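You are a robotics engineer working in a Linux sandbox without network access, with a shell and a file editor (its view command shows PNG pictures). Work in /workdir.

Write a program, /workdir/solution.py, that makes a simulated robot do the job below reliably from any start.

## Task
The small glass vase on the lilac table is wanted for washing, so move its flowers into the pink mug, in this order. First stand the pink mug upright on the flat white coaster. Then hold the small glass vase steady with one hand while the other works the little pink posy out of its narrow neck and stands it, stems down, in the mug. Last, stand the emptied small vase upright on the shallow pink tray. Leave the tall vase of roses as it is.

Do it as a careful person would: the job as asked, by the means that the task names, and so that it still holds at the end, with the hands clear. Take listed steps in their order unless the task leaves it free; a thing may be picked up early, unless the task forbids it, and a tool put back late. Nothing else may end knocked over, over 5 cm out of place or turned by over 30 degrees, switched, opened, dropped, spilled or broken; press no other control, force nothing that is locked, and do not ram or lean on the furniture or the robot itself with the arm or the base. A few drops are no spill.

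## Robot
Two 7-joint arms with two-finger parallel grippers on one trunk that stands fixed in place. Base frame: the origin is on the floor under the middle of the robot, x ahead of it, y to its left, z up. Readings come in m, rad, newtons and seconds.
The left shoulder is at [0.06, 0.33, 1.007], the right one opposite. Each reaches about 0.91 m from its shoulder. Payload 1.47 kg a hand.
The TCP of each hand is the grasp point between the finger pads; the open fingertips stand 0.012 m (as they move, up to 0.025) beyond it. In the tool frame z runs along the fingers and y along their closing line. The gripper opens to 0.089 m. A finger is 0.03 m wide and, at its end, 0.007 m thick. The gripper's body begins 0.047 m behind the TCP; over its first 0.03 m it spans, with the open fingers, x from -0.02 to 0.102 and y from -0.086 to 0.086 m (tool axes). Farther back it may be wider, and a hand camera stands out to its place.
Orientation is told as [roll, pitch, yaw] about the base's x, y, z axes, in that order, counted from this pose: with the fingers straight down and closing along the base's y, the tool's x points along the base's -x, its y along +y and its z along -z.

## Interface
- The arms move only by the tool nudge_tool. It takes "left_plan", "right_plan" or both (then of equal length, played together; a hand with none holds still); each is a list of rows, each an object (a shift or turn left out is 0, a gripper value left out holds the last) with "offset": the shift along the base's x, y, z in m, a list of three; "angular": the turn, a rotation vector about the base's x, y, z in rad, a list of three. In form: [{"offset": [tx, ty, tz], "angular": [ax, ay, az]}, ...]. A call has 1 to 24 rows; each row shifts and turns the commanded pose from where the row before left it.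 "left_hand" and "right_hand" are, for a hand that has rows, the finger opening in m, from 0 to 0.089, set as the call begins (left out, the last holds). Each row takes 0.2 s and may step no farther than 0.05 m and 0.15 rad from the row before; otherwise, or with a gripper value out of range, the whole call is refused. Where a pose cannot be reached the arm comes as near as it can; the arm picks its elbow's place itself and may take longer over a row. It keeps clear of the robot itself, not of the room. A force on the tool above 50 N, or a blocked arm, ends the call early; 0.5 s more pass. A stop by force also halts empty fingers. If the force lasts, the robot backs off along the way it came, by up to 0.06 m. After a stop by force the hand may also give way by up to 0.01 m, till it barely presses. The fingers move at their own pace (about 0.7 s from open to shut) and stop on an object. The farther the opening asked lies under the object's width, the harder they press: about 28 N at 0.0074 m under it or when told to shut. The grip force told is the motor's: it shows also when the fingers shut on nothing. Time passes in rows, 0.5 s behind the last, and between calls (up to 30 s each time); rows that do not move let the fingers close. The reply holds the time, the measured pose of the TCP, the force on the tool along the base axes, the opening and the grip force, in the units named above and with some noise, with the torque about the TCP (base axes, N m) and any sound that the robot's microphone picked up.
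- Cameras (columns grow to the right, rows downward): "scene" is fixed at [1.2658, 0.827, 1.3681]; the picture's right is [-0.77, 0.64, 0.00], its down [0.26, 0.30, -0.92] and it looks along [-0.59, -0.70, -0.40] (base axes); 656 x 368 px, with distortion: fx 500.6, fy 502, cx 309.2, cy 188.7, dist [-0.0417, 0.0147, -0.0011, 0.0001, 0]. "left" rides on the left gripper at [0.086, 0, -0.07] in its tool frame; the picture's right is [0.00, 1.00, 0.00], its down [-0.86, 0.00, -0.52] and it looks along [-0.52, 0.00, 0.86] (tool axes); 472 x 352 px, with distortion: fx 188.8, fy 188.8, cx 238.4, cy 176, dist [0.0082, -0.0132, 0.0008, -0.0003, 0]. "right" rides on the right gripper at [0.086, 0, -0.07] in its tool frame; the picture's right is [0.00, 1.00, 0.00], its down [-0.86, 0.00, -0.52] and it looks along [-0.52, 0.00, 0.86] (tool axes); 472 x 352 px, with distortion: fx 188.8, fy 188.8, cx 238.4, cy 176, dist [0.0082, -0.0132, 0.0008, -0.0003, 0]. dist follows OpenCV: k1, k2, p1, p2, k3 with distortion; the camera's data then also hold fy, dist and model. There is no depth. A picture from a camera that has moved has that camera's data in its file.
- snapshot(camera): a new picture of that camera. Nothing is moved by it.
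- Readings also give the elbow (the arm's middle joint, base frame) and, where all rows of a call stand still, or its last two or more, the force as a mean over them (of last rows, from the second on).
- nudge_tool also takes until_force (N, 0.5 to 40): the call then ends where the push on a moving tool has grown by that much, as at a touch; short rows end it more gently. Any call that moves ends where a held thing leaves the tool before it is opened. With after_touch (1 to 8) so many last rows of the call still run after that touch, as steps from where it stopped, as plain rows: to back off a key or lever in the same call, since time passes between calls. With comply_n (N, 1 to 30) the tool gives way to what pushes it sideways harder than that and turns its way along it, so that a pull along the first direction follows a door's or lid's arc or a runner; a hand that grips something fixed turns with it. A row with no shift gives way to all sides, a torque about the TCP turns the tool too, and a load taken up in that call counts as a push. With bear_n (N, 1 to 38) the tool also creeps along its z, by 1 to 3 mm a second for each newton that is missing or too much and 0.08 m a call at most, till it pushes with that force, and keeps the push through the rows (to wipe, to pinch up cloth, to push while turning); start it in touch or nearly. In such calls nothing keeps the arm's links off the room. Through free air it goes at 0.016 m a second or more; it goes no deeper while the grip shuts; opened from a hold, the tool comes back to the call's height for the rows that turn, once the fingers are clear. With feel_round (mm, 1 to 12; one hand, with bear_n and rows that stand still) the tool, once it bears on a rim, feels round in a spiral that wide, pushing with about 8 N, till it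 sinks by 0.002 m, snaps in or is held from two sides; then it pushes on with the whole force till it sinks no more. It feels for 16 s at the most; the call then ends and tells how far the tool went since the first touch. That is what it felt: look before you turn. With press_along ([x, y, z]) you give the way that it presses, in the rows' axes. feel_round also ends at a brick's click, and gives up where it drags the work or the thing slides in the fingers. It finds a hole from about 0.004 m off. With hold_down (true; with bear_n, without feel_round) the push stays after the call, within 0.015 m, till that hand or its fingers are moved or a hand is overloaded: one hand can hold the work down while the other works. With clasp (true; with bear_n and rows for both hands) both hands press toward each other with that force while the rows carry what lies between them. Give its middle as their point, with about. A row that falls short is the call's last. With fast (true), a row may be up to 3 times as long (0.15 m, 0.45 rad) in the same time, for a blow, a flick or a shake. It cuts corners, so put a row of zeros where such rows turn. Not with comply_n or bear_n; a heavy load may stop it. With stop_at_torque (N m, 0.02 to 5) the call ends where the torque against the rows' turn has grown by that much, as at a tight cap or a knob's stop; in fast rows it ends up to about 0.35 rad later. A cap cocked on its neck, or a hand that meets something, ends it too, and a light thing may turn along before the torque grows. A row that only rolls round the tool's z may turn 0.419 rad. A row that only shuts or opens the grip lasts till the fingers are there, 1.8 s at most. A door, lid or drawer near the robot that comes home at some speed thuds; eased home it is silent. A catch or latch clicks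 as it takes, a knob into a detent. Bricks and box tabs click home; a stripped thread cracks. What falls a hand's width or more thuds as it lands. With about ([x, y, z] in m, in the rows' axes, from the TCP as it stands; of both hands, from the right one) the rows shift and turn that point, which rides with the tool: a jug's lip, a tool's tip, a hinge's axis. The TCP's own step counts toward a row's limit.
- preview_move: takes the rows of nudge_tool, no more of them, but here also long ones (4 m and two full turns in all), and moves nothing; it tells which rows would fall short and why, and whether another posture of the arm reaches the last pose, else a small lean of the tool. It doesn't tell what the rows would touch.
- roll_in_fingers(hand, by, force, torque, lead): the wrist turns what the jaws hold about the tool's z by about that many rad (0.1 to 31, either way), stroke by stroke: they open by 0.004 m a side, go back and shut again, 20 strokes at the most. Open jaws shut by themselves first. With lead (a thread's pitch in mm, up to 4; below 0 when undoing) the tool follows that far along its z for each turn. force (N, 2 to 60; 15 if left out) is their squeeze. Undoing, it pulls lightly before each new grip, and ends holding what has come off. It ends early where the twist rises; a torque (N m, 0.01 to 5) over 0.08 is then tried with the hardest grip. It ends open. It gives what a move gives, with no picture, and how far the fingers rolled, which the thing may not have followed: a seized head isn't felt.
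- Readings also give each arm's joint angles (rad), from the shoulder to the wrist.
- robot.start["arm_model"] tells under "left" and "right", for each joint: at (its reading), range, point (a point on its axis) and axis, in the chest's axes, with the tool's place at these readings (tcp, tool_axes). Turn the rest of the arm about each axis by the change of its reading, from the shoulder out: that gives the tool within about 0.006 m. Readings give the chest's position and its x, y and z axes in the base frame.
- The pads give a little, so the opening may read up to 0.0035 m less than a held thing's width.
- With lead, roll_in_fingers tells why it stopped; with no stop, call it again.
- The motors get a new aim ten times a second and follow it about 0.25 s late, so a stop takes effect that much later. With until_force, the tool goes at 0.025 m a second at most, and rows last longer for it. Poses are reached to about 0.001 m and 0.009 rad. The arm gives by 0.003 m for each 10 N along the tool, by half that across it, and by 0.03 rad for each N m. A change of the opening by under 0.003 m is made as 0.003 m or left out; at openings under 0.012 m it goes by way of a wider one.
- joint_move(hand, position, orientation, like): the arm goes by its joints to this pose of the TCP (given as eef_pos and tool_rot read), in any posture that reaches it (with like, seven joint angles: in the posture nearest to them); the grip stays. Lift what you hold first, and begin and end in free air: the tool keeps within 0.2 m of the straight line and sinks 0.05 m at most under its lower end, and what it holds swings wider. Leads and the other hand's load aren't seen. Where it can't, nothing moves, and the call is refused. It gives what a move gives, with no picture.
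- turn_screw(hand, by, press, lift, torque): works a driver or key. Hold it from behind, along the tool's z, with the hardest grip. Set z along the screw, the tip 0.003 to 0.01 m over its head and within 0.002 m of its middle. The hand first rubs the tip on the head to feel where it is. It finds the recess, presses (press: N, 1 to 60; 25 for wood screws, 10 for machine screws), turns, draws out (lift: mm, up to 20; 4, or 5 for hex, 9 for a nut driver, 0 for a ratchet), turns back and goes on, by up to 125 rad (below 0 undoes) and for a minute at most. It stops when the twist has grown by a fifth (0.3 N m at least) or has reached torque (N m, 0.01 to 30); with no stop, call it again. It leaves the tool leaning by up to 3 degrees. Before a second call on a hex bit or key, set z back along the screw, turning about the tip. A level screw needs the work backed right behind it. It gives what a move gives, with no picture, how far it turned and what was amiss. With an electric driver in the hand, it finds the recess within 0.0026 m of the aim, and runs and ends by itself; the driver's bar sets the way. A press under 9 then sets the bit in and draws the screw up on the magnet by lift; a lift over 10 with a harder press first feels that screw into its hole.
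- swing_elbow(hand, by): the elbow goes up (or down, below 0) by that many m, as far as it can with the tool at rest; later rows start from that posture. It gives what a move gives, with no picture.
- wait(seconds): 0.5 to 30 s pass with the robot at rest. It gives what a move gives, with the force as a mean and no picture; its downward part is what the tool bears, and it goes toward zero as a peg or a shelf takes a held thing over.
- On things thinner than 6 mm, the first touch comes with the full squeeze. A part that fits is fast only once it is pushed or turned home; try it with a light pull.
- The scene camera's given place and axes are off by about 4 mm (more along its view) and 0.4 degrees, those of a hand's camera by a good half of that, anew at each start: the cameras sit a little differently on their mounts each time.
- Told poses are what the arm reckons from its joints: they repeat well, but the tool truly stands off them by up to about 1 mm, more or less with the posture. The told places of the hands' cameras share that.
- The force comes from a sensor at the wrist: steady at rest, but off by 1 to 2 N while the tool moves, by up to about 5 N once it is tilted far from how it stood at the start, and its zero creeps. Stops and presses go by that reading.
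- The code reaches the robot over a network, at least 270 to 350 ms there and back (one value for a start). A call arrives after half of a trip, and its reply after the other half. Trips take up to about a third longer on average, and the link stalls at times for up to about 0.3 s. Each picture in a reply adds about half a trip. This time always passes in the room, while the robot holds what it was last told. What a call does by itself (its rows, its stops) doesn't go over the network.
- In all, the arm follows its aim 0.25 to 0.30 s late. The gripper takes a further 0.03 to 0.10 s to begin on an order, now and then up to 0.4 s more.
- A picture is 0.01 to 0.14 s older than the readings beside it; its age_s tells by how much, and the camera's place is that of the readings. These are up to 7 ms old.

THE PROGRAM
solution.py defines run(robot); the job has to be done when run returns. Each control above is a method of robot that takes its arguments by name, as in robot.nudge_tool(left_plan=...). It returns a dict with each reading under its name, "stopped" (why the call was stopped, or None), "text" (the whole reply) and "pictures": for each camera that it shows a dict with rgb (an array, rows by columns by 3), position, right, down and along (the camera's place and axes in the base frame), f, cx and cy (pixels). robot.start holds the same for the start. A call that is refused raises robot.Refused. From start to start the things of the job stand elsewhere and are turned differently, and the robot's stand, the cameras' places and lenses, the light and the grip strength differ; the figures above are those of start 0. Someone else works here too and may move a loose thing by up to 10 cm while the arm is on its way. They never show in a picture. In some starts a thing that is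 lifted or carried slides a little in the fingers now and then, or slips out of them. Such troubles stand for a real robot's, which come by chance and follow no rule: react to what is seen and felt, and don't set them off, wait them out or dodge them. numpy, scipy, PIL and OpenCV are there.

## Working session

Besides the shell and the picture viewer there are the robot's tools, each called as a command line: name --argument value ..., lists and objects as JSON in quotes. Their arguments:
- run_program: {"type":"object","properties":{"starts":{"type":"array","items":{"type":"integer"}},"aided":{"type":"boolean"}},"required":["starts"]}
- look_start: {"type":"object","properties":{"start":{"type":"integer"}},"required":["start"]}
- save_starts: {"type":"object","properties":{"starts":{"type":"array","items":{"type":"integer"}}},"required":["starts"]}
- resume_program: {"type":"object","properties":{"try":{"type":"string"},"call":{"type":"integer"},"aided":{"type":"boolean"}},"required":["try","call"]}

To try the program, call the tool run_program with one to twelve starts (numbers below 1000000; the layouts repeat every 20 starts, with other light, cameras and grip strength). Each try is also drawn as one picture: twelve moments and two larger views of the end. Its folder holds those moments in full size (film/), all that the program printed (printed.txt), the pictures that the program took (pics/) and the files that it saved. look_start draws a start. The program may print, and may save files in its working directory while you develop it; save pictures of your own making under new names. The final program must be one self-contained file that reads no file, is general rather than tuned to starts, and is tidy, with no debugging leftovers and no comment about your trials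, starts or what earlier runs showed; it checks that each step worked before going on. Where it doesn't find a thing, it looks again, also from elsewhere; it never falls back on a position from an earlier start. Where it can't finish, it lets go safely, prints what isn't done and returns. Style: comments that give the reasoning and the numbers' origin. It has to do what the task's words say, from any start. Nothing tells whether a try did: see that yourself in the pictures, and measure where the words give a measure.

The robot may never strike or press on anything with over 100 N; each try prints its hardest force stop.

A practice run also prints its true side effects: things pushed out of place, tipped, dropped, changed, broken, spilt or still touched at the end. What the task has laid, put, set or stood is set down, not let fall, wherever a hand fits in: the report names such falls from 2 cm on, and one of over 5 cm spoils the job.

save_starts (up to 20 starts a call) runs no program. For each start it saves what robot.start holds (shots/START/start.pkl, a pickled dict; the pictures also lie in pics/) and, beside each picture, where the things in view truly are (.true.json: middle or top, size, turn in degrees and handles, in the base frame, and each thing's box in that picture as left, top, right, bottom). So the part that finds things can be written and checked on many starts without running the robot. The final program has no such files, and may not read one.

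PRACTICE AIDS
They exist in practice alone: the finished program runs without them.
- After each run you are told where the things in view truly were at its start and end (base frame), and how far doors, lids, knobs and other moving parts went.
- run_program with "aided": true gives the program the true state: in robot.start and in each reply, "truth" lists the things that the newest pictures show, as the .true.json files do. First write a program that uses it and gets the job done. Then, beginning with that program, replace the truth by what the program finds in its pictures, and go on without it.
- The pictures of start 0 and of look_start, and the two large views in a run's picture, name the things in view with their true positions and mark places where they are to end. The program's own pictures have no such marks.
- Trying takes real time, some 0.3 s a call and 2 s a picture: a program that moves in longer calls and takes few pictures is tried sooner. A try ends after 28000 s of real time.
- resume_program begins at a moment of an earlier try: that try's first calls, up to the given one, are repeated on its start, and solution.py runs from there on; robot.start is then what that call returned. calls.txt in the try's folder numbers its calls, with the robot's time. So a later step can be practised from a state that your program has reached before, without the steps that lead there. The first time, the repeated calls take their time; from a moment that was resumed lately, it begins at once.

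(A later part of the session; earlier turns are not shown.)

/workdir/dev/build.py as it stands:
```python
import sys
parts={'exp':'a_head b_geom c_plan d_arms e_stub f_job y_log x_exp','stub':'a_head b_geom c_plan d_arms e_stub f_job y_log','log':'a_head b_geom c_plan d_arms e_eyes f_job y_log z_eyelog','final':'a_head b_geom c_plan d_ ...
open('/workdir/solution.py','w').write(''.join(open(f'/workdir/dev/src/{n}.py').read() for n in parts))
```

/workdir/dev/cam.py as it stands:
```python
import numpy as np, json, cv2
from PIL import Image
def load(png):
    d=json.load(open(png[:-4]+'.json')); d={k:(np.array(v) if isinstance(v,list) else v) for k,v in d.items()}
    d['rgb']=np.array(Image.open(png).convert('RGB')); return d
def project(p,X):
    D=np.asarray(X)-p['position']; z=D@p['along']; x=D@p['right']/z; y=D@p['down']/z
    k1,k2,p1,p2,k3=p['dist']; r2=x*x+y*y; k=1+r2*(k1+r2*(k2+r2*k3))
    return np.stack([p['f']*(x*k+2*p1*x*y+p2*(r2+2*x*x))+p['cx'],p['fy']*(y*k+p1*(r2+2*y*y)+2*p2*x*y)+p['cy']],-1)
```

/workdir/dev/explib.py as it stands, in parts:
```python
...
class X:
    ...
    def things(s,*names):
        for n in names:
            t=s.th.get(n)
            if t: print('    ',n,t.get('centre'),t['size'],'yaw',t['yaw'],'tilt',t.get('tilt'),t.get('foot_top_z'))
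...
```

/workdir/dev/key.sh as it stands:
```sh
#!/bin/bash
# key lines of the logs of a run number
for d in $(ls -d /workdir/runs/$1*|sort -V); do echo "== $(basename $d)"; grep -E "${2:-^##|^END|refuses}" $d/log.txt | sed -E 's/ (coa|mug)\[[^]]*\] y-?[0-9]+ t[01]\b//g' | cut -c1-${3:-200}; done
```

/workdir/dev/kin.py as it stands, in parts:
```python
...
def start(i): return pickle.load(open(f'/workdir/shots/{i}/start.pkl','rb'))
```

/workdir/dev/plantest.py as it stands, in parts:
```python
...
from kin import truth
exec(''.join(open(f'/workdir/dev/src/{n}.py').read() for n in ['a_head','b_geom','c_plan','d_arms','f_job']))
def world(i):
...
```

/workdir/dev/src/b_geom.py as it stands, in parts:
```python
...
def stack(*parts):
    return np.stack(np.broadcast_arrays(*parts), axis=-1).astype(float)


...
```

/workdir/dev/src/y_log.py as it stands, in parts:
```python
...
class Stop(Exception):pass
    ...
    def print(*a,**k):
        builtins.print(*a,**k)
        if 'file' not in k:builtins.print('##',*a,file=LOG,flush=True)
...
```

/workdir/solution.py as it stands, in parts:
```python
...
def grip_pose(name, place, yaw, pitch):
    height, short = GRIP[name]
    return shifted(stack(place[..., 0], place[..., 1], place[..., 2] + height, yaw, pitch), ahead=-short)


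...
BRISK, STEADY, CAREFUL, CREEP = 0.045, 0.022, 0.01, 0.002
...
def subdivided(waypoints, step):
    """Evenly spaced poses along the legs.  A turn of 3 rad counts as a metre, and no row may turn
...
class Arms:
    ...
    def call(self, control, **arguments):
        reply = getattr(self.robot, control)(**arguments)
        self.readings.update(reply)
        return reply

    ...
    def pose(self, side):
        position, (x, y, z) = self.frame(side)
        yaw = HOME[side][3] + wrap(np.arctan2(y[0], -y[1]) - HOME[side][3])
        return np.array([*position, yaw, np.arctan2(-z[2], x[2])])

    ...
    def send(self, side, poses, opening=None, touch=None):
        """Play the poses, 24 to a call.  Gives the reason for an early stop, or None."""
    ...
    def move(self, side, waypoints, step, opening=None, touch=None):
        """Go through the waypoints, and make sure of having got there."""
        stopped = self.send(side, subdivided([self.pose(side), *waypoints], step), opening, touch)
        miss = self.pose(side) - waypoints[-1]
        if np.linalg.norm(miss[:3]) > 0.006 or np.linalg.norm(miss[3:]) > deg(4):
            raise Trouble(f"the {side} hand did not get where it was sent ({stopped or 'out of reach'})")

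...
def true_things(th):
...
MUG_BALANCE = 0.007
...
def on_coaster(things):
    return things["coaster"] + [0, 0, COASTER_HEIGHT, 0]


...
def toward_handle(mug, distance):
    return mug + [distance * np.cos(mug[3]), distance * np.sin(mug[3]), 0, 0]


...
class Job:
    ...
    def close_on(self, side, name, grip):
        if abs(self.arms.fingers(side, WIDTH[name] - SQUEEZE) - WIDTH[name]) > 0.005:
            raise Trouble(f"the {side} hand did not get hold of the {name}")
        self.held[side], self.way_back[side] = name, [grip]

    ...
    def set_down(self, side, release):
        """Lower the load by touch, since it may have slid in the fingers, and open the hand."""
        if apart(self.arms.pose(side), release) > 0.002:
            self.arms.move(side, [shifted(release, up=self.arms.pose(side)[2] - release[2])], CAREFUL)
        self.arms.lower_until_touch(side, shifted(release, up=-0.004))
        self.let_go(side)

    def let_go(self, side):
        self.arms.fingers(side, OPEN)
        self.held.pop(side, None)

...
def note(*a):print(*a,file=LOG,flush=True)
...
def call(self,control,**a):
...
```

```bash
cd /workdir; cat > dev/src/x_exp.py <<'E'

LIMIT=110
def seat(self,side):
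    A=self.arms
    yaw,pitch=A.pose(side)[3:]
    seat=toward_handle(np.append(on_coaster(self.things)[:3],self.things['mug'][3]),-MUG_BALANCE)
    self.set_down(side,grip_pose('mug',seat,yaw,pitch))
    def rec(tag):
        A.call('snapshot',camera=side);T=true_things(TH)
        note('## %s t=%.0f coa %s mug-coa %s F%s'%(tag,A.readings['clock'],np.round(1000*(T['coaster']-seat)[:2],1),np.round(1000*(T['mug']-T['coaster'])[:2],1),np.round(A.readings[side+'_force'],1)));return T
    rec('released');A.call('wait',seconds=3.0);T=rec('waited')
    grip=grip_pose('mug',T['mug'],yaw,pitch);grip[2]=A.pose(side)[2]
    A.move(side,[grip],CAREFUL);self.close_on(side,'mug',grip);rec('gripped')
    k=int(A.robot.start['pictures']['scene']['rgb'].sum())%2
    p0=A.pose(side);d=np.array([-0.02,-0.02*(1 if k else -0.5),0,0,0])
    for n,(dz,step) in enumerate([(0,0.002),(0.001,0.002),(0.002,0.004),(0.0005,0.001)]):
        goal=p0+(d if n%2==0 else 0)-[0,0,dz,0,0]
        here=A.pose(side);here[2]=goal[2]
        A.send(side,[here]+subdivided([here,goal],step));rec('drag %s dz%.1f v%.0f'%(np.round(1000*d[:2]*(1-2*(n%2))),dz*1000,step*5000))
    self.let_go(side);rec('released');A.call('wait',seconds=3.0);rec('waited')
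    raise Stop
Job.seat_mug=seat
E
python3 dev/build.py exp; python3 -c "import ast;ast.parse(open('solution.py').read())"
```

```text
(no output)
```

run_program --starts '[26,29,40,43,32,38]' --aided true

```text
start 26: the program ran to its end; ended at 70 s after 42 calls; force stops 0; side effects: none; picture: runs/026_start26/film.png
truly, at the start (base frame, m): mug middle [0.587, -0.155, 0.809], turned 68.0 degrees; coaster middle [0.755, -0.068, 0.763], turned 35.0 degrees; small glass vase middle [0.75, 0.04, 0.795], turned -90.0 degrees; pink posy middle [0.75, 0.034, 0.835], turned -90.0 degrees; staff mug top [0.58, -0.173, 0.768], turned 68.0 degrees; nib drying tray middle [0.65, 0.22, 0.768], turned -90.0 degrees
truly, at the end (base frame, m): mug middle [0.762, -0.042, 0.812], turned 45.0 degrees; coaster middle [0.756, -0.051, 0.763], turned 36.0 degrees; small glass vase middle [0.75, 0.04, 0.795], turned -90.0 degrees; pink posy middle [0.75, 0.034, 0.835], turned -90.0 degrees; staff mug top [0.749, -0.055, 0.772], turned 45.0 degrees; nib drying tray middle [0.65, 0.22, 0.768], turned -90.0 degrees
cut off

start 29: the program ran to its end; ended at 74 s after 46 calls; force stops 0; side effects: none; picture: runs/026_start29/film.png
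truly, at the start (base frame, m): mug middle [0.489, 0.081, 0.808], turned -68.0 degrees; coaster middle [0.809, -0.07, 0.763], turned 10.0 degrees; small glass vase middle [0.75, 0.04, 0.795], turned -90.0 degrees; pink posy middle [0.75, 0.034, 0.835], turned -90.0 degrees; staff mug top [0.482, 0.098, 0.768], turned -68.0 degrees; nib drying tray middle [0.65, 0.221, 0.768], turned -90.0 degrees
truly, at the end (base frame, m): mug middle [0.817, -0.065, 0.812], turned 7.0 degrees; coaster middle [0.809, -0.069, 0.763], turned 10.0 degrees; small glass vase middle [0.75, 0.04, 0.795], turned -90.0 degrees; pink posy middle [0.75, 0.034, 0.835], turned -90.0 degrees; staff mug top [0.799, -0.067, 0.772], turned 7.0 degrees; nib drying tray middle [0.65, 0.221, 0.768], turned -90.0 degrees
cut off

start 40: the program ran to its end; ended at 102 s after 65 calls; force stops 0; side effects: coaster was pushed out of place; staff mug is still touched; picture: runs/026_start40/film.png
truly, at the start (base frame, m): mug middle [0.629, 0.008, 0.808], turned -119.0 degrees; coaster middle [0.608, -0.141, 0.763], turned -130.0 degrees; small glass vase middle [0.8, -0.01, 0.795], turned -90.0 degrees; pink posy middle [0.8, -0.016, 0.835], turned -90.0 degrees; staff mug top [0.638, 0.024, 0.768], turned -119.0 degrees; nib drying tray middle [0.7, 0.17, 0.768], turned -90.0 degrees
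truly, at the end (base frame, m): mug middle [0.627, -0.254, 0.813], turned -22.0 degrees; coaster middle [0.628, -0.254, 0.763], turned -133.0 degrees; small glass vase middle [0.8, -0.01, 0.795], turned -90.0 degrees; pink posy middle [0.8, -0.016, 0.835], turned -90.0 degrees; staff mug top [0.61, -0.247, 0.772], turned -22.0 degrees; nib drying tray middle [0.7, 0.17, 0.768], turned -90.0 degrees; lilac table near leaf second support bar middle [0.867, -0.31, 0.691], slid to 0.0 (shut 0.0, open 0.42)
truly, parts that move: lilac table near leaf first support bar slides from 0 (shut) to 420 (open) mm: 0 at the start, 0 to 0 on the way, 0 at the end; lilac table near leaf second support bar slides from 0 (shut) to 420 (open) mm: 0 at the start, 0 to 0 on the way, 0 at the end
Starting over: there is no way to the mug's place.
cut off

start 43: the program ran to its end; ended at 112 s after 73 calls; force stops 0; side effects: coaster was pushed out of place; picture: runs/026_start43/film.png
truly, at the start (base frame, m): mug middle [0.503, -0.165, 0.809], turned 151.0 degrees; coaster middle [0.821, -0.059, 0.763], turned 99.0 degrees; small glass vase middle [0.75, 0.04, 0.795], turned -90.0 degrees; pink posy middle [0.75, 0.034, 0.835], turned -90.0 degrees; staff mug top [0.519, -0.174, 0.768], turned 151.0 degrees; nib drying tray middle [0.65, 0.22, 0.768], turned -90.0 degrees
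truly, at the end (base frame, m): mug middle [0.503, -0.165, 0.809], turned 152.0 degrees; coaster middle [0.897, -0.02, 0.763], turned 104.0 degrees; small glass vase middle [0.636, 0.074, 0.795], turned -87.0 degrees; pink posy middle [0.641, 0.055, 0.834], turned -93.0 degrees; staff mug top [0.519, -0.174, 0.768], turned 152.0 degrees; nib drying tray middle [0.65, 0.22, 0.768], turned -90.0 degrees
Starting over: there is no way to the mug's place.
Starting over: the vase slipped from the left hand.
cut off

start 32: the program ran to its end; ended at 62 s after 41 calls; force stops 0; side effects: none; picture: runs/026_start32/film.png
truly, at the start (base frame, m): mug middle [0.506, -0.014, 0.808], turned 86.0 degrees; coaster middle [0.637, -0.003, 0.763], turned -104.0 degrees; small glass vase middle [0.75, 0.09, 0.795], turned -90.0 degrees; pink posy middle [0.75, 0.084, 0.835], turned -90.0 degrees; staff mug top [0.505, -0.032, 0.768], turned 86.0 degrees; nib drying tray middle [0.65, 0.27, 0.768], turned -90.0 degrees
truly, at the end (base frame, m): mug middle [0.649, 0.009, 0.812], turned 51.0 degrees; coaster middle [0.65, -0.004, 0.763], turned -103.0 degrees; small glass vase middle [0.75, 0.09, 0.795], turned -90.0 degrees; pink posy middle [0.75, 0.084, 0.835], turned -90.0 degrees; staff mug top [0.637, -0.005, 0.772], turned 51.0 degrees; nib drying tray middle [0.65, 0.27, 0.768], turned -90.0 degrees
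cut off

start 38: the program ran to its end; ended at 66 s after 41 calls; force stops 0; side effects: none; picture: runs/026_start38/film.png
truly, at the start (base frame, m): mug middle [0.547, -0.142, 0.809], turned 155.0 degrees; coaster middle [0.786, -0.064, 0.763], turned 91.0 degrees; small glass vase middle [0.75, 0.04, 0.795], turned -90.0 degrees; pink posy middle [0.75, 0.034, 0.835], turned -90.0 degrees; staff mug top [0.564, -0.15, 0.768], turned 155.0 degrees; nib drying tray middle [0.65, 0.22, 0.768], turned -90.0 degrees
truly, at the end (base frame, m): mug middle [0.793, -0.048, 0.812], turned 66.0 degrees; coaster middle [0.79, -0.06, 0.763], turned 93.0 degrees; small glass vase middle [0.75, 0.04, 0.795], turned -90.0 degrees; pink posy middle [0.75, 0.034, 0.835], turned -90.0 degrees; staff mug top [0.786, -0.064, 0.772], turned 66.0 degrees; nib drying tray middle [0.65, 0.22, 0.768], turned -90.0 degrees
cut off
```

```bash
cd /workdir; dev/key.sh 026 '^##' 130; for s in 40 43; do grep -v '^look' runs/026_start$s/log.txt | sed -n 4,22p | sed -E 's/STOP:stopped[^;]*;[^[]*(mug|coa|vase|posy)/STOP \1/' | cut -c1-170; done
```

```text
== 026_start26
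## released t=33 coa [5.2 5.7] mug-coa [-5.1 -3.7] F[ 0.1 -0.7 -1.2]
## waited t=38 coa [ 3.2 14.7] mug-coa [-6.1 -2.7] F[ 0.1 -0.7 -1.3]
## gripped t=42 coa [ 3.2 19.7] mug-coa [-5.9 -3. ] F[-0.7 -0.3 -0.6]
## drag [-20. -20.] dz0.0 v10 t=47 coa [-13.8   3.7] mug-coa [-7.9 -6. ] F[ 1.1  0.  -1.1]
## drag [20. 20.] dz1.0 v10 t=51 coa [ 5.2 20.7] mug-coa [-7.9 -5. ] F[-0.9 -2.4  1. ]
## drag [-20. -20.] dz2.0 v20 t=55 coa [-13.8   5.7] mug-coa [-7.9 -5. ] F[2.1 0.8 2.3]
## drag [20. 20.] dz0.5 v5 t=62 coa [ 5.2 20.7] mug-coa [-7.9 -5. ] F[-1.5 -2.8  3.3]
## released t=65 coa [ 5.2 22.7] mug-coa [-7.7 -4.2] F[ 0.1 -0.5 -1.1]
## waited t=70 coa [ 6.2 21.7] mug-coa [-7.4 -4.4] F[ 0.  -0.6 -1.2]
## cut off
== 026_start29
## released t=42 coa [ 7.  -1.3] mug-coa [-8.9  2. ] F[ 0.2 -0.2  0. ]
## waited t=46 coa [ 8.  -1.3] mug-coa [-7.9  1. ] F[ 0.2 -0.4 -0.1]
## gripped t=49 coa [ 7.  -1.3] mug-coa [-7.9  0.7] F[ 0.8 -0.4  0.1]
## drag [-20.  10.] dz0.0 v10 t=53 coa [-11.    7.7] mug-coa [-10.9   1.7] F[ 1.1 -0.7  0.1]
## drag [ 20. -10.] dz1.0 v10 t=58 coa [ 8.  -1.3] mug-coa [-9.9  1.7] F[-1.8  0.9  2.6]
## drag [-20.  10.] dz2.0 v20 t=60 coa [-7.   3.7] mug-coa [-11.9   2. ] F[ 2.2 -0.9  4.5]
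## drag [ 20. -10.] dz0.5 v5 t=66 coa [7.  1.7] mug-coa [-10.9   1.7] F[-2.5  0.7  4.8]
## released t=69 coa [7.  1.7] mug-coa [-10.9   1.7] F[ 0.1 -0.1  0.2]
## waited t=73 coa [7.  1.7] mug-coa [-10.9   1.7] F[ 0.3 -0.1  0.2]
## cut off
== 026_start32
## released t=31 coa [5.3 6.5] mug-coa [-3.7 -7. ] F[ 0.8 -0.2 -1. ]
## waited t=35 coa [10.3  5.5] mug-coa [-3.  -6.8] F[ 0.8 -0.2 -1.1]
## gripped t=39 coa [11.3  5.5] mug-coa [-3.  -6.8] F[ 0.2  0.3 -0.8]
## drag [-20.  10.] dz0.0 v10 t=43 coa [2.3 9.5] mug-coa [-15.   -1.8] F[ 1.2 -0.4 -1.2]
## drag [ 20. -10.] dz1.0 v10 t=47 coa [21.3  0.5] mug-coa [-14.   -1.8] F[-1.   1.1  1.1]
## drag [-20.  10.] dz2.0 v20 t=50 coa [7.3 6.5] mug-coa [-14.   -1.8] F[ 2.7 -1.4  3.1]
## drag [ 20. -10.] dz0.5 v5 t=55 coa [17.3  4.5] mug-coa [-14.   -1.8] F[-1.4  1.1  3.4]
## released t=57 coa [17.3  4.5] mug-coa [-13.   -1.8] F[ 0.3  0.  -1.1]
## waited t=62 coa [17.3  4.5] mug-coa [-13.   -1.8] F[ 0.5 -0.2 -0.9]
## cut off
== 026_start38
## released t=35 coa [5.8 5.4] mug-coa [-2.  -7.2] F[ 0.4 -0.4 -1.2]
## waited t=39 coa [5.8 6.4] mug-coa [-1.7 -6.4] F[ 0.4 -0.3 -1.5]
## gripped t=42 coa [5.8 7.4] mug-coa [-0.7 -7.4] F[ 0.2 -0.4 -1.1]
## drag [-20.  10.] dz0.0 v10 t=46 coa [-9.2 14.4] mug-coa [-5.7 -4.4] F[ 2.1 -1.  -1. ]
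## drag [ 20. -10.] dz1.0 v10 t=50 coa [8.8 6.4] mug-coa [-4.7 -4.4] F[-0.9  0.9  1.6]
## drag [-20.  10.] dz2.0 v20 t=53 coa [-6.2 12.4] mug-coa [-5.7 -5.4] F[ 2.5 -1.9  2.7]
## drag [ 20. -10.] dz0.5 v5 t=58 coa [ 6.8 10.4] mug-coa [-4.7 -5.4] F[-1.8  0.9  3.7]
## released t=61 coa [ 6.8 10.4] mug-coa [-4.7 -5.4] F[ 0.7 -0.2 -1.2]
## waited t=65 coa [ 6.8 10.4] mug-coa [-4.7 -5.4] F[ 0.7 -0.2 -1.4]
## cut off
== 026_start40
## Starting over: there is no way to the mug's place.
## released t=70 coa [ 6.7 -2.2] mug-coa [-8.1  1.9] F[ 0.   0.4 -0.1]
## waited t=74 coa [ 7.7 -6.2] mug-coa [-8.   2.2] F[ 0.   0.2 -0.5]
## gripped t=77 coa [ 8.7 -7.2] mug-coa [-7.9  2.5] F[ 0.2  0.  -0.1]
## drag [-20.  10.] dz0.0 v10 t=81 coa [-10.3   1.8] mug-coa [-9.   3.2] F[ 0.7  0.1 -0.1]
## drag [ 20. -10.] dz1.0 v10 t=86 coa [ 8.7 -7.2] mug-coa [-9.   3.2] F[-2.2  0.8  2.9]
## drag [-20.  10.] dz2.0 v20 t=89 coa [ 3.7 -3.2] mug-coa [-20.    7.2] F[ 1.2 -0.2  3.5]
## drag [ 20. -10.] dz0.5 v5 t=95 coa [ 16.7 -12.2] mug-coa [-19.    7.2] F[-2.1  1.6  4.9]
## released t=97 coa [ 16.7 -13.2] mug-coa [-18.7   6.8] F[-0.1  0.4 -0.1]
## waited t=102 coa [ 17.7 -17.2] mug-coa [-18.6   7.1] F[-0.1  0.3 -0.2]
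## cut off
== 026_start43
## Starting over: there is no way to the mug's place.
## Starting over: the vase slipped from the left hand.
## cut off
6 10s take/approach l (655 74 960 y-108 p55) o89 F[1, 0, 1]
10 14s take/approach l (654 74 904 y-108 p55) o89 F[1, 0, 1]
14 20s transfer/take l (639 28 832 y-108 p55) o89 F[1, 0, 0]
15 21s close_on/fingers l (640 28 833 y-108 p55) o79 F[1, 1, 1]
16 25s deliver/carry l (604 -141 860 y-1 p55) o78 F[0, 1, 2] mug[612 -148 808] y-26 t0 coa[617 -239 764] y-129 t1
## Starting over: there is no way to the mug's place.
20 28s let_go/fingers r (430 -270 1040 y32 p36) o89 F[0, 1, 0]
21 30s withdraw/go_home r (430 -270 1040 y32 p36) o89 F[1, 1, 0]
22 34s withdraw l (641 24 842 y-108 p55) o77 F[0, 0, 14] mug[631 18 808] y-134 t0
23 36s let_go/fingers l (641 24 842 y-108 p55) o89 F[1, 0, 0]
24 39s withdraw/back_off l (654 74 901 y-107 p56) o89 F[1, -1, 0]
25 42s withdraw/go_home l (430 270 1040 y-32 p36) o89 F[0, 1, 0]
29 48s take/approach l (667 62 961 y-127 p65) o89 F[1, 0, 1]
33 51s take/approach l (667 62 910 y-127 p65) o89 F[1, 0, 0]
37 57s transfer/take l (645 34 833 y-127 p65) o89 F[1, -1, 0]
38 59s close_on/fingers l (646 34 834 y-127 p65) o78 F[0, -1, 1]
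39 63s deliver/carry l (614 -238 858 y-15 p65) o78 F[0, 1, -3] mug[635 -244 831] y-18 t2
43 66s seat/set_down l (608 -237 859 y-16 p65) o78 F[0, 0, -3] mug[629 -243 832] y-18 t2
44 68s set_down/lower_until_touch l (606 -236 840 y-15 p65) o78 F[0, 0, -2] STOP mug[628 -243 813] y-18 t1
6 12s take/approach r (574 -206 960 y149 p45) o89 F[0, 1, -1]
10 16s take/approach r (574 -207 894 y149 p45) o89 F[1, 1, -2]
14 22s transfer/take r (522 -176 833 y149 p45) o89 F[0, 1, -2]
15 24s close_on/fingers r (522 -176 834 y149 p45) o78 F[0, 1, -1]
16 30s deliver/carry r (800 -71 859 y60 p45) o79 F[-3, 0, -2] mug[809 -50 809] y67 t1 coa[878 -30 763] y103 t0
17 31s deliver/carry r (820 -61 859 y59 p45) o79 F[-3, 0, -2] mug[829 -40 809] y66 t1 coa[897 -20 763] y104 t0
## Starting over: there is no way to the mug's place.
21 38s withdraw r (525 -176 854 y149 p45) o79 F[0, 0, 12] mug[503 -166 808] y155 t1
22 39s withdraw r (522 -176 832 y148 p45) o78 F[2, 2, 10] mug[502 -165 809] y151 t0
23 40s set_down/lower_until_touch r (522 -176 832 y148 p45) o78 F[1, 0, 13]
24 43s let_go/fingers r (522 -176 832 y149 p45) o89 F[1, 1, -2]
25 44s let_go/fingers r (522 -176 832 y149 p45) o89 F[1, 2, -2]
26 47s withdraw/back_off r (572 -208 883 y148 p45) o89 F[0, 2, -2]
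27 52s withdraw/go_home r (429 -270 1040 y32 p36) o89 F[-2, 1, -2]
28 53s let_go/fingers l (430 270 1040 y-32 p36) o89 F[0, 0, 0]
29 54s withdraw/go_home l (430 270 1040 y-32 p36) o89 F[0, 0, 0]
33 61s take/approach l (671 90 988 y-32 p14) o89 F[0, 0, 0]
37 65s take/approach l (672 88 831 y-31 p14) o89 F[0, 1, 0]
41 70s transfer/take l (741 46 806 y-32 p14) o89 F[0, 1, 0]
```

```bash
cd /workdir; python3 - <<'E'
import pickle,numpy as np,cv2
L=pickle.load(open('runs/025_start21/looks.pkl','rb'))
for i,l in enumerate(L):print(i,l['where'],l['held'],round(l['readings']['clock']),np.round(l['readings']['left_eef_pos'],2),np.round(l['readings']['right_eef_pos'],2))
rows=[]
for i in (0,1,2,3,7,8,9,10,11,12,13,14):
    l=L[i];rows.append(np.hstack([cv2.resize(l['pics'][c]['rgb'],(236,176),interpolation=cv2.INTER_AREA) for c in('left','right')]+[cv2.resize(l['pics']['scene']['rgb'],(314,176),interpolation=cv2.INTER_AREA)]))
    cv2.putText(rows[-1],str(i),(4,16),0,.6,(255,255,0),2)
im=np.hstack([np.vstack(rows[:6]),np.vstack(rows[6:])])
cv2.imwrite('/tmp/a.png',im[...,::-1])
print(L[0]['pics']['left'].keys())
E
grep -B3 -A3 slipped runs/026_start43/log.txt | cut -c1-220; grep -E 'carry|##' runs/025_start40/log.txt | cut -c1-150|head -20
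```

```text
0 ['_run', 'run'] {} 7 [0.43 0.27 1.04] [ 0.43 -0.27  1.04]
1 ['take', 'approach'] {} 11 [0.43 0.27 1.04] [ 0.52 -0.29  0.96]
2 ['take', 'approach'] {} 15 [0.43 0.27 1.04] [ 0.52 -0.29  0.9 ]
3 ['transfer', 'deliver'] {'right': 'mug'} 25 [0.43 0.27 1.04] [ 0.71 -0.28  0.86]
4 ['deliver', 'seat_mug'] {} 32 [0.43 0.27 1.04] [ 0.7  -0.29  0.84]
5 ['deliver', 'seat_mug'] {} 37 [0.43 0.27 1.04] [ 0.7  -0.29  0.84]
6 ['_run', 'run'] {} 44 [0.43 0.27 1.04] [ 0.43 -0.27  1.04]
7 ['take', 'approach'] {} 50 [0.74 0.03 0.99] [ 0.43 -0.27  1.04]
8 ['take', 'approach'] {} 54 [0.74 0.03 0.83] [ 0.43 -0.27  1.04]
9 ['pull_posy_out', 'approach'] {'left': 'vase'} 66 [ 0.75 -0.05  0.81] [ 0.69 -0.12  1.  ]
10 ['pull_posy_out', 'approach'] {'left': 'vase'} 71 [ 0.75 -0.05  0.81] [ 0.69 -0.12  0.84]
11 ['pp', 'stand_posy_in_mug'] {'left': 'vase', 'right': 'stems'} 82 [ 0.75 -0.05  0.81] [ 0.75 -0.07  0.92]
12 ['pp', 'stand_posy_in_mug'] {'left': 'vase', 'right': 'stems'} 88 [ 0.75 -0.05  0.81] [ 0.7  -0.29  0.96]
13 ['run', 'move_posy'] {'left': 'vase'} 104 [ 0.75 -0.05  0.81] [ 0.43 -0.27  1.04]
14 ['move_posy', 'deliver'] {'left': 'vase'} 109 [0.65 0.13 0.83] [ 0.43 -0.27  1.04]
15 ['_run', 'run'] {} 122 [0.43 0.27 1.04] [ 0.43 -0.27  1.04]
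dict_keys(['position', 'right', 'down', 'along', 'f', 'cx', 'cy', 'fy', 'dist', 'model', 'age_s', 'rgb'])
41 70s transfer/take l (741 46 806 y-32 p14) o89 F[0, 1, 0]
42 72s close_on/fingers l (740 46 806 y-32 p14) o58 F[0, 1, 0] posy[750 32 835] y-91 t0
43 75s deliver/carry l (627 82 832 y-38 p14) o50 F[0, 0, 0] STOP:stopped in row 8 (left hand): the held thing left the tool; the commanded pose is now the  vase[678 58 795] y-77 t0 posy[686 40 834] y-83 t21
## Starting over: the vase slipped from the left hand.
44 76s let_go/fingers r (430 -270 1041 y32 p36) o89 F[-2, 1, -2]
45 78s withdraw/go_home r (430 -270 1041 y32 p36) o89 F[-2, 1, -1]
46 79s let_go/fingers l (627 82 832 y-38 p14) o89 F[0, 1, 0]
## BIAS 0.012
16 26s deliver/carry l (604 -141 859 y-1 p55) o79 F[0, 1, -3] mug[625 -145 832] y-13 t1
32 42s seat_mug/carry l (596 -145 843 y-1 p55) o79 F[0, 1, -3] mug[618 -151 817] y-19 t1
45 57s seat_mug/carry l (591 -143 842 y-1 p56) o78 F[0, 1, -3] mug[612 -152 816] y-29 t0
58 72s seat_mug/carry l (584 -143 843 y-1 p55) o79 F[0, 1, -3] mug[602 -154 818] y-35 t0
85 115s deliver/carry l (804 -65 830 y-57 p14) o58 F[1, 0, -1] vase[810 -75 821] y-114 t1 posy[809 -82 861] y-114 t1
106 148s deliver/carry r (576 -146 863 y49 p55) o79 F[0, 0, -3] mug[591 -131 834] y42 t2
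122 165s seat_mug/carry r (565 -150 844 y49 p55) o78 F[0, 1, -4] mug[580 -133 818] y46 t1
## cut off
```

View /tmp/a.png

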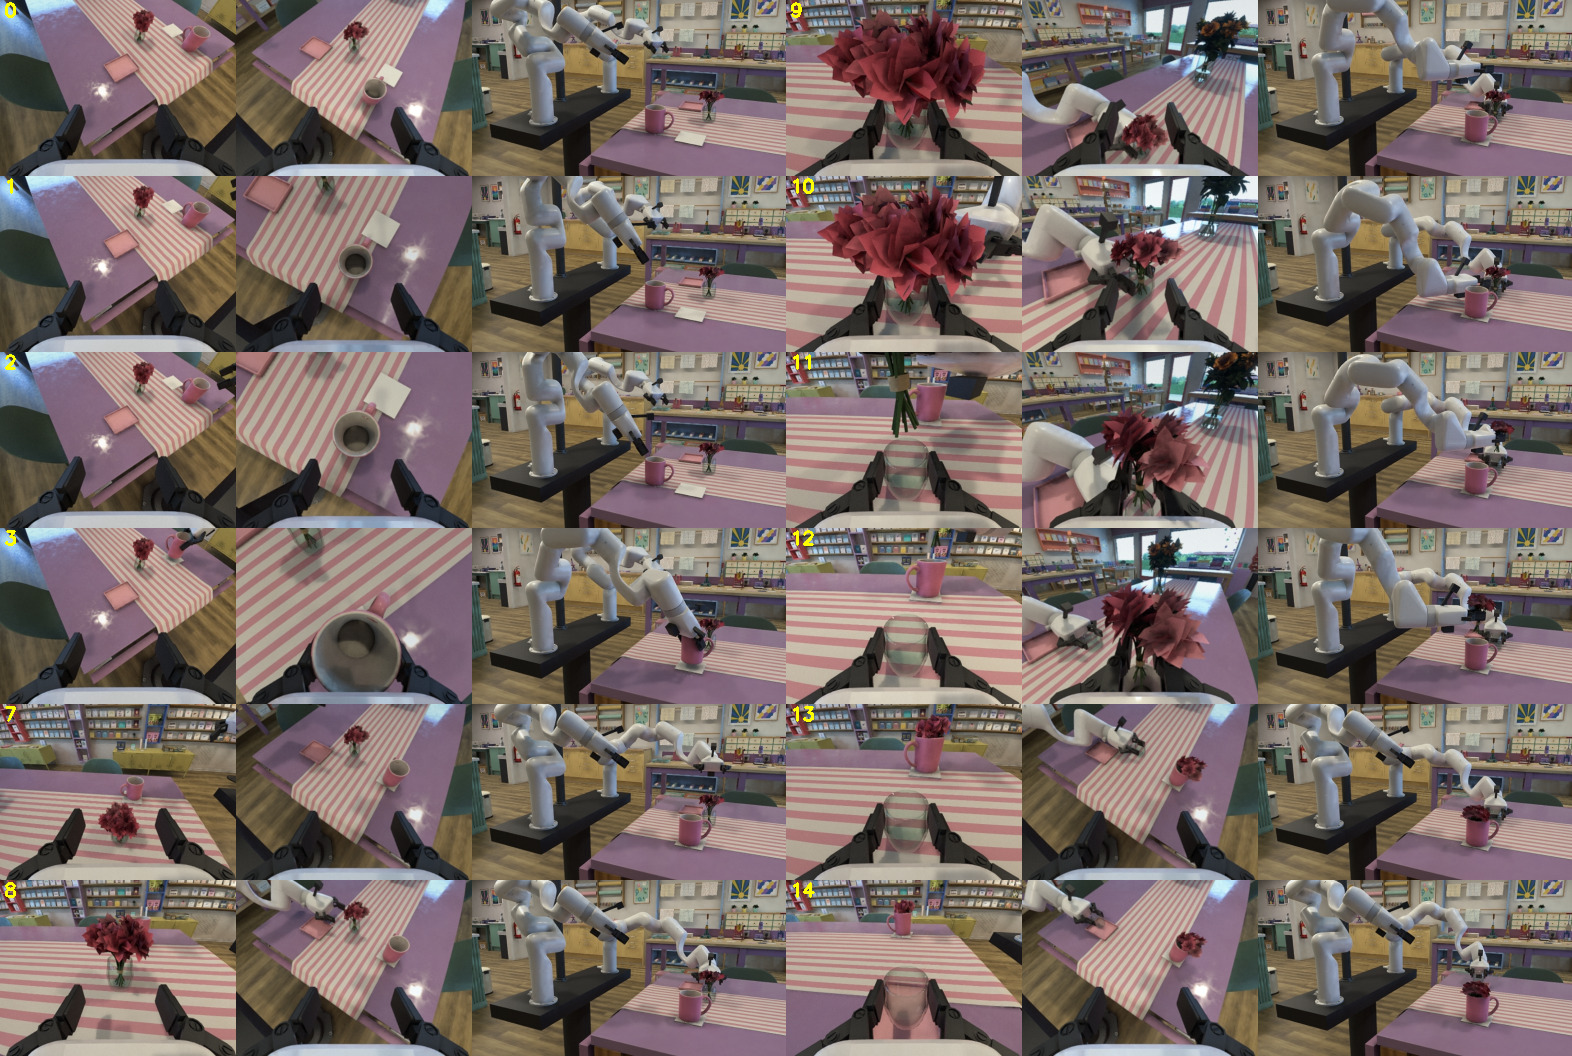

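```bash
cd /workdir; python3 - <<'E'
import pickle,numpy as np,cv2
L=pickle.load(open('runs/025_start21/looks.pkl','rb'))
def c(i,cam,x0,y0,x1,y1,s):return cv2.resize(L[i]['pics'][cam]['rgb'][y0:y1,x0:x1],(400,480),interpolation=cv2.INTER_CUBIC)
im=np.hstack([c(8,'left',175,80,300,230,3),c(12,'left',175,160,300,310,3),c(0,'scene',465,180,525,252,3),c(15,'left',205,95,280,185,3)])
cv2.imwrite('/tmp/a.png',im[...,::-1])
E
```

```text
(no output)
```

View /tmp/a.png

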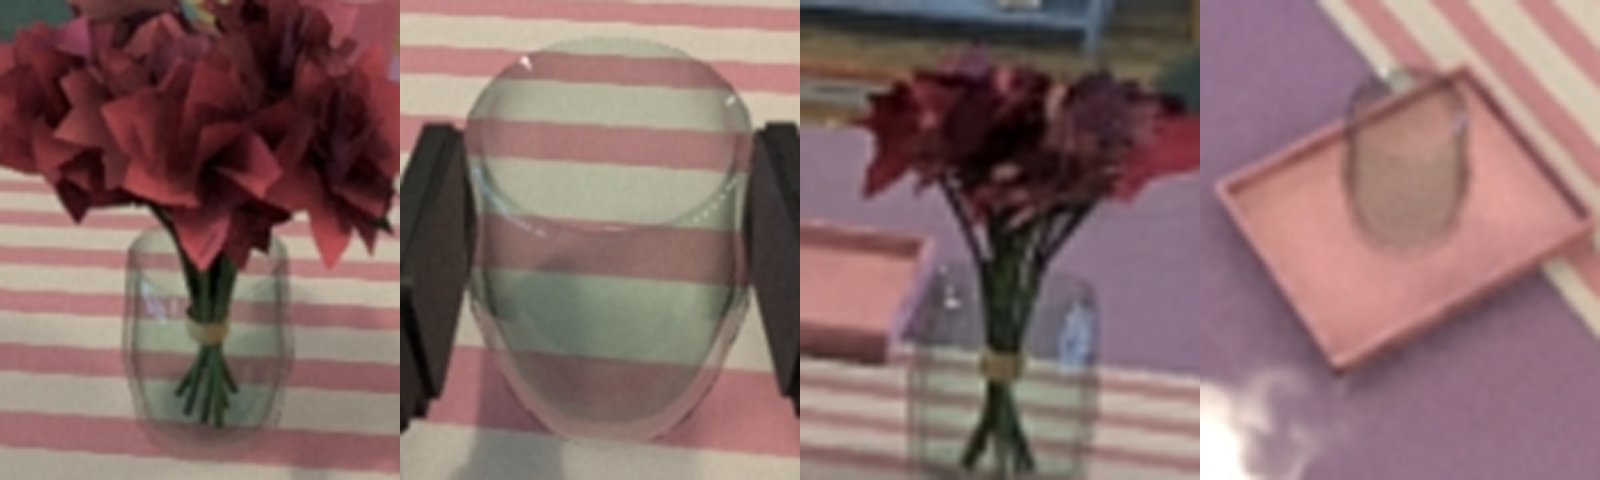

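```bash
cd /workdir; cat > dev/data.py <<'E'
import pickle,glob,numpy as np,cv2,sys
sys.path.insert(0,'/workdir/dev')
G={}
def source(parts):
    g={};exec(''.join(open(f'/workdir/dev/src/{n}.py').read() for n in parts.split()),g);return g
def runs(*pats):
    out=[]
    for p in pats:out+=sorted(glob.glob(f'/workdir/runs/{p}*/looks.pkl'))
    return out
def load(f):return pickle.load(open(f,'rb'))
def name(f):return f.split('/')[-2].replace('_start','_')
E
cat > dev/col.py <<'E'
from data import *
from cam import project
g=source('a_head b_geom e_stub');T0=g['true_things']
np.set_printoptions(precision=2,suppress=True,linewidth=200)
def samp(p,X):
    uv=project(p,X).astype(np.float32);h,w=p['rgb'].shape[:2]
    ok=(uv[:,0]>1)&(uv[:,0]<w-2)&(uv[:,1]>1)&(uv[:,1]<h-2)
    return np.log(cv2.remap(p['rgb'].astype(np.float32),uv[None,:,0],uv[None,:,1],cv2.INTER_LINEAR)[0][ok]+4)
def f(c):return np.stack([(c[...,0]+c[...,2])/2-c[...,1],c[...,0]-c[...,2],c.mean(-1)],-1)
rng=np.random.default_rng(0)
for fn in runs('023','025'):
    l=load(fn)[0];T=T0(l['truth'])
    for cam in('left','right','scene'):
        p={k:(np.array(v) if isinstance(v,list) else v) for k,v in l['pics'][cam].items()}
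        X=np.c_[rng.uniform(.85,1.0,900),T['vase'][1]+rng.uniform(-.15,.15,900),np.full(900,.761)]
        X[:450,0]-=.36
        c=f(samp(p,X));o=np.argsort(c[:,0]);w=np.median(c[o[len(o)//20:len(o)//4]],0);pk=np.median(c[o[-len(o)//3:-len(o)//8]],0)
        d=lambda n,r,z:T[n][:3]+np.c_[rng.uniform(-r,r,(60,2)),np.full(60,z)]
        az=np.arctan2(*(p['position']-T['mug'][:3])[1::-1])+rng.uniform(-.9,.9,60)
        wall=T['mug'][:3]+np.c_[.039*np.cos(az),.039*np.sin(az),rng.uniform(.02,.08,60)]
        li=np.c_[rng.uniform(.55,.95,80),T['vase'][1]-.21-rng.uniform(0,.15,80),np.full(80,.76)]
        M=lambda X:np.median(f(samp(p,X)),0)-w
        print(name(fn),cam[0],'W',w,'pink',pk-w,'lil',M(li),'coa',M(d('coaster',.03,.004)),'tray',M(d('tray',.035,.003)),'mug',M(wall),'in',M(d('mug',.015,.095)),'hd',M(d('heads',.02,0)))
E
cd dev; python3 col.py 2>/dev/null | sed 's/\[ /[/g; s/  */ /g; s/0\./\./g'
```

```text
023_20 l W [-. .11 5.15] pink [.19 .2 -.29] lil [.21 -.09 -.25] coa [-.01 -.03 .18] tray [.17 .19 -.12] mug [.36 .28 -.63] in [. .1 -.69] hd [.48 .54 -1.24]
023_20 r W [-. .12 5.14] pink [.2 .22 -.28] lil [.22 -.1 -.27] coa [-.01 -.04 .27] tray [.11 .15 -.22] mug [.35 .36 -.65] in [-.01 .12 -.6 ] hd [.45 .57 -1.13]
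023_20 s W [-.01 .06 5.19] pink [.2 .19 -.27] lil [.23 -.07 -.4 ] coa [-.01 -.01 .13] tray [.2 .25 -.25] mug [.4 .31 -.65] in [.05 .16 -.84] hd [.35 .45 -1.59]
023_22 l W [.01 .17 5.39] pink [.17 .2 -.23] lil [.18 -.09 -.26] coa [.47 .66 -1.24] tray [.15 .2 -.11] mug [.37 .34 -.71] in [.04 .17 -.62] hd [.46 .63 -1.12]
023_22 r W [-.02 .05 5.36] pink [.17 .22 -.26] lil [.2 -.07 -.32] coa [. -.03 .05] tray [.18 .27 -.22] mug [.32 .39 -.55] in [-. .2 -.48] hd [.42 .63 -1.04]
023_22 s W [.01 .21 5.37] pink [.13 .15 -.27] lil [.19 -.09 -.33] coa [-.02 -.05 .04] tray [.18 .22 -.22] mug [.39 .19 -.56] in [.05 .01 -.62] hd [.48 .41 -1.51]
023_23 l W [-. .15 5.37] pink [.18 .2 -.23] lil [.2 -.08 -.23] coa [.09 .12 -.14] tray [.16 .2 -.13] mug [.37 .31 -.62] in [.03 .14 -.59] hd [.47 .6 -1.29]
023_23 r W [-.01 .15 5.25] pink [.18 .18 -.23] lil [.2 -.09 -.26] coa [-.01 -.05 .15] tray [.19 .21 -.19] mug [.29 .25 -.48] in [-.01 .14 -.56] hd [.45 .6 -1.17]
023_23 s W [-.01 .11 5.43] pink [.16 .17 -.23] lil [.21 -.05 -.28] coa [-.01 -.06 .11] tray [.18 .22 -.18] mug [.38 .17 -.49] in [.02 .16 -.65] hd [.39 .48 -1.65]
023_30 l W [-.01 .09 5.41] pink [.18 .19 -.24] lil [.2 -.07 -.24] coa [.01 -.03 .02] tray [.16 .21 -.12] mug [.37 .34 -.68] in [.05 .22 -.79] hd [.47 .62 -1.17]
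023_30 r W [-.01 .15 5.46] pink [.19 .23 -.31] lil [.21 -.07 -.28] coa [-. -.05 .05] tray [.18 .23 -.22] mug [.32 .38 -.57] in [-.01 .16 -.55] hd [.43 .6 -.96]
023_30 s W [.01 .12 5.42] pink [.17 .17 -.27] lil [.16 -.04 -.24] coa [-.02 -.06 .1 ] tray [.17 .22 -.16] mug [.4 .26 -.68] in [.06 .12 -.7 ] hd [.52 .68 -1.47]
023_34 l W [-.02 .23 5.41] pink [.2 .22 -.32] lil [.21 -.1 -.28] coa [-.03 -.11 .1 ] tray [.15 .18 -.11] mug [.37 .26 -.58] in [.04 .18 -.67] hd [.46 .57 -1.08]
023_34 r W [-.01 .26 5.27] pink [.18 .2 -.24] lil [.21 -.1 -.29] coa [-.01 -.07 .13] tray [.18 .22 -.17] mug [.32 .32 -.59] in [-.01 .14 -.55] hd [.45 .61 -1.05]
023_34 s W [-.03 .2 5.24] pink [.18 .19 -.23] lil [.12 -.04 -.23] coa [-.01 -.06 .11] tray [.18 .22 -.16] mug [.4 .25 -.62] in [.04 .16 -.72] hd [.38 .47 -1.34]
025_21 l W [-.01 .17 5.23] pink [.17 .18 -.23] lil [.22 -.06 -.32] coa [-.02 -.04 .14] tray [.16 .19 -.12] mug [.38 .32 -.61] in [.05 .12 -.59] hd [.48 .59 -1.37]
025_21 r W [-.02 .14 5.25] pink [.18 .19 -.23] lil [.22 -.11 -.33] coa [-.01 -.05 .13] tray [.18 .21 -.17] mug [.3 .26 -.68] in [-.01 .1 -.78] hd [.45 .56 -1.15]
025_21 s W [.01 .15 5.22] pink [.15 .13 -.4 ] lil [.19 -.1 -.35] coa [-.04 -.05 .11] tray [.15 .19 -.17] mug [.37 .28 -.86] in [.01 -.06 -.69] hd [.53 .53 -1.95]
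025_25 l W [-.01 .17 5.45] pink [.18 .22 -.23] lil [.19 -.09 -.25] coa [.01 -.17 .1 ] tray [.12 .18 -.11] mug [.36 .33 -.61] in [.03 .18 -.53] hd [.45 .61 -1.21]
025_25 r W [-.03 .26 5.36] pink [.18 .17 -.23] lil [.2 -.11 -.26] coa [-. -.13 .14] tray [.18 .22 -.18] mug [.29 .31 -.47] in [.02 .19 -.74] hd [.44 .65 -1.11]
025_25 s W [.01 .24 5.34] pink [.08 .11 -.22] lil [.17 -.1 -.28] coa [-.03 -.13 .11] tray [.14 .2 -.19] mug [.35 .06 -.47] in [.06 .06 -.73] hd [.34 .23 -1.64]
025_26 l W [-.01 .22 5.24] pink [.18 .19 -.23] lil [.2 -.11 -.32] coa [-.01 -.07 .1 ] tray [.15 .19 -.1 ] mug [.36 .37 -.66] in [.03 .1 -.53] hd [.46 .64 -1.35]
025_26 r W [-.01 .21 5.44] pink [.16 .2 -.21] lil [.2 -.1 -.29] coa [-.02 -.12 .08] tray [.17 .23 -.18] mug [.32 .3 -.61] in [-. .14 -.64] hd [.43 .62 -1.13]
025_26 s W [-.02 .09 5.42] pink [.15 .18 -.21] lil [.21 -.06 -.35] coa [-. -.07 .07] tray [.16 .24 -.17] mug [.39 .16 -.66] in [.02 .11 -.73] hd [.48 .44 -1.61]
025_27 l W [-.01 .22 5.4 ] pink [.18 .21 -.23] lil [.19 -.09 -.29] coa [-.01 -.11 .11] tray [.13 .17 -.11] mug [.37 .32 -.57] in [.03 .15 -.56] hd [.46 .62 -1.27]
025_27 r W [-.03 .13 5.5 ] pink [.19 .23 -.21] lil [.22 -.05 -.3 ] coa [.03 -.13 .05] tray [.16 .18 -.15] mug [.32 .38 -.56] in [. .17 -.57] hd [.45 .62 -1.03]
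025_27 s W [.02 .18 5.24] pink [.13 .14 -.33] lil [.18 -.1 -.32] coa [-.03 -.11 .1 ] tray [.15 .18 -.15] mug [.36 .33 -.65] in [.04 .12 -.71] hd [.41 .58 -1.88]
025_28 l W [-.03 .16 5.09] pink [.19 .2 -.25] lil [.21 -.07 -.18] coa [-.01 -.02 .26] tray [.17 .19 -.12] mug [.28 .29 -.51] in [.01 .14 -.79] hd [.44 .53 -1.12]
025_28 r W [-.02 .13 5.21] pink [.18 .21 -.26] lil [.21 -.09 -.22] coa [-.02 -.02 .23] tray [.19 .22 -.18] mug [.36 .4 -.6 ] in [-. .13 -.65] hd [.44 .56 -1.2 ]
025_28 s W [-.01 .19 5.17] pink [.17 .19 -.26] lil [.17 -.01 -.18] coa [-.02 -.01 .24] tray [.18 .22 -.18] mug [.38 .23 -.67] in [.04 .11 -.78] hd [.56 .73 -1.54]
025_29 l W [-. .22 5.41] pink [.18 .18 -.23] lil [.2 -.09 -.27] coa [-.03 -.11 .1 ] tray [.14 .17 -.1 ] mug [.27 .26 -.59] in [.04 .22 -.87] hd [.45 .6 -1.15]
025_29 r W [-.01 .14 5.31] pink [.18 .2 -.25] lil [.2 -.1 -.29] coa [-.01 -.08 .1 ] tray [.18 .21 -.16] mug [.33 .4 -.54] in [-.01 .15 -.48] hd [.42 .57 -.96]
025_29 s W [-.04 .2 5.47] pink [.17 .22 -.21] lil [.23 -.01 -.28] coa [. -.13 .06] tray [.17 .22 -.17] mug [.41 .25 -.61] in [.09 .21 -.73] hd [.37 .44 -1.47]
025_32 l W [-.02 .17 5.29] pink [.19 .2 -.32] lil [.2 -.09 -.31] coa [-.01 -.07 .15] tray [.15 .18 -.1 ] mug [.33 .37 -.63] in [.04 .16 -.62] hd [.46 .58 -1.17]
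025_32 r W [-.02 .09 5.34] pink [.18 .18 -.24] lil [.2 -.09 -.31] coa [-. -.04 .09] tray [.18 .21 -.18] mug [.32 .33 -.62] in [. .16 -.69] hd [.46 .59 -1.24]
025_32 s W [-.02 .11 5.42] pink [.41 .11 -1.15] lil [.2 -.04 -.4 ] coa [-. -.01 .01] tray [.17 .24 -.24] mug [.41 .11 -.55] in [.08 .06 -.63] hd [.42 .28 -1.42]
025_33 l W [-.01 .11 5.23] pink [.19 .2 -.23] lil [.19 -.07 -.25] coa [-.01 -.04 .17] tray [.17 .18 -.12] mug [.39 .34 -.61] in [.05 .16 -.49] hd [.49 .61 -1.21]
025_33 r W [.01 .24 5.21] pink [.18 .19 -.22] lil [.2 -.08 -.28] coa [-.01 -.05 .15] tray [.19 .21 -.16] mug [.34 .31 -.51] in [-.01 .12 -.47] hd [.47 .61 -1.19]
025_33 s W [-.01 .11 5.36] pink [.42 .31 -1.16] lil [.2 -.09 -.29] coa [-. -.05 .13] tray [.16 .17 -.12] mug [.42 .04 -.47] in [.09 .08 -.7 ] hd [.44 .32 -1.32]
025_36 l W [-.01 .16 5.4 ] pink [.18 .19 -.23] lil [.19 -.09 -.32] coa [-.01 -.07 .11] tray [.16 .18 -.11] mug [.37 .36 -.67] in [.04 .15 -.73] hd [.48 .61 -1.33]
025_36 r W [-. .12 5.26] pink [.18 .2 -.23] lil [.2 -.1 -.32] coa [-.01 -.08 .12] tray [.18 .2 -.16] mug [.32 .35 -.56] in [-.02 .11 -.48] hd [.44 .56 -1.07]
025_36 s W [.01 .2 5.37] pink [.1 .13 -.22] lil [.15 .03 -.34] coa [-.03 -.1 .11] tray [.15 .2 -.16] mug [.38 .16 -.69] in [.03 .12 -.66] hd [.5 .62 -1.27]
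025_38 l W [-.01 .14 5.08] pink [.19 .21 -.24] lil [.21 -.1 -.26] coa [-.01 -.05 .14] tray [.16 .22 -.14] mug [.37 .31 -.67] in [.03 .16 -.53] hd [.49 .66 -1.29]
025_38 r W [-.01 .18 5.14] pink [.18 .2 -.24] lil [.21 -.11 -.28] coa [-.01 -.05 .13] tray [.19 .24 -.21] mug [.3 .34 -.48] in [-.03 .15 -.54] hd [.43 .63 -1.13]
025_38 s W [.01 .16 5.11] pink [.14 .16 -.26] lil [.21 -.1 -.3 ] coa [-.03 -.05 .13] tray [.17 .22 -.2 ] mug [.38 .11 -.6 ] in [.02 .04 -.5 ] hd [.42 .48 -1.64]
025_40 l W [-.02 .14 5.49] pink [.18 .2 -.22] lil [.2 -.08 -.3 ] coa [.02 -.14 .07] tray [.13 .14 -.11] mug [.35 .37 -.68] in [.01 .15 -.62] hd [.5 .65 -1.36]
025_40 r W [-.02 .15 5.39] pink [.19 .22 -.32] lil [.21 -.09 -.33] coa [.01 -.13 .15] tray [.08 .14 -.18] mug [.31 .34 -.54] in [-.01 .12 -.47] hd [.44 .58 -.99]
025_40 s W [-.02 .14 5.35] pink [.17 .18 -.23] lil [.2 -.08 -.32] coa [-. -.05 .12] tray [.18 .22 -.16] mug [.41 .36 -.73] in [.05 .14 -.76] hd [.55 .66 -1.56]
025_43 l W [-.03 .16 5.48] pink [.16 .17 -.21] lil [.2 -.08 -.28] coa [.41 .54 -.8 ] tray [.15 .17 -.13] mug [.37 .29 -.58] in [.04 .14 -.47] hd [.46 .51 -1.22]
025_43 r W [-.03 .14 5.21] pink [.16 .17 -.22] lil [.2 -.1 -.31] coa [-. -.06 .1 ] tray [.18 .19 -.17] mug [.26 .22 -.53] in [-.02 .14 -.62] hd [.44 .56 -1.1 ]
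025_43 s W [-. .17 5.38] pink [.14 .16 -.23] lil [.2 -.09 -.32] coa [-.01 -.05 .09] tray [.27 .32 -1.11] mug [.38 .09 -.5 ] in [.03 .11 -.6 ] hd [.37 .34 -1.51]
```

```bash
cd /workdir/dev; cat > /tmp/v.py <<'E'
import sys;sys.path.insert(0,'/workdir/dev')
from data import *
from cam import project
g=source('a_head b_geom e_stub');T0=g['true_things']
tiles=[]
for fn in runs('025')[:6]:
    L=load(fn);row=[]
    side='right' if abs(L[2]['readings']['right_eef_pos'][2]-1.04)>.02 else 'left'
    for i,cam in((0,'right'),(0,'left'),(0,'scene'),(1,side),(2,side),(3,side),(4,side),(len(L)-1,'right')):
        l=L[i];p={k:(np.array(v) if isinstance(v,list) else v) for k,v in l['pics'][cam].items()};T=T0(l['truth'])
        c=T['mug'][:3]+[0,0,.06];u,v=project(p,c);r=p['f']*.095/np.linalg.norm(c-p['position'])
        M=np.array([[96/r,0,96-u*96/r],[0,96/r,96-v*96/r]]);row.append(cv2.warpAffine(p['rgb'],M,(192,192),flags=cv2.INTER_CUBIC))
    tiles.append(np.hstack(row))
cv2.imwrite('/tmp/a.png',np.vstack(tiles)[...,::-1])
E
python3 /tmp/v.py
```

```text
(no output)
```

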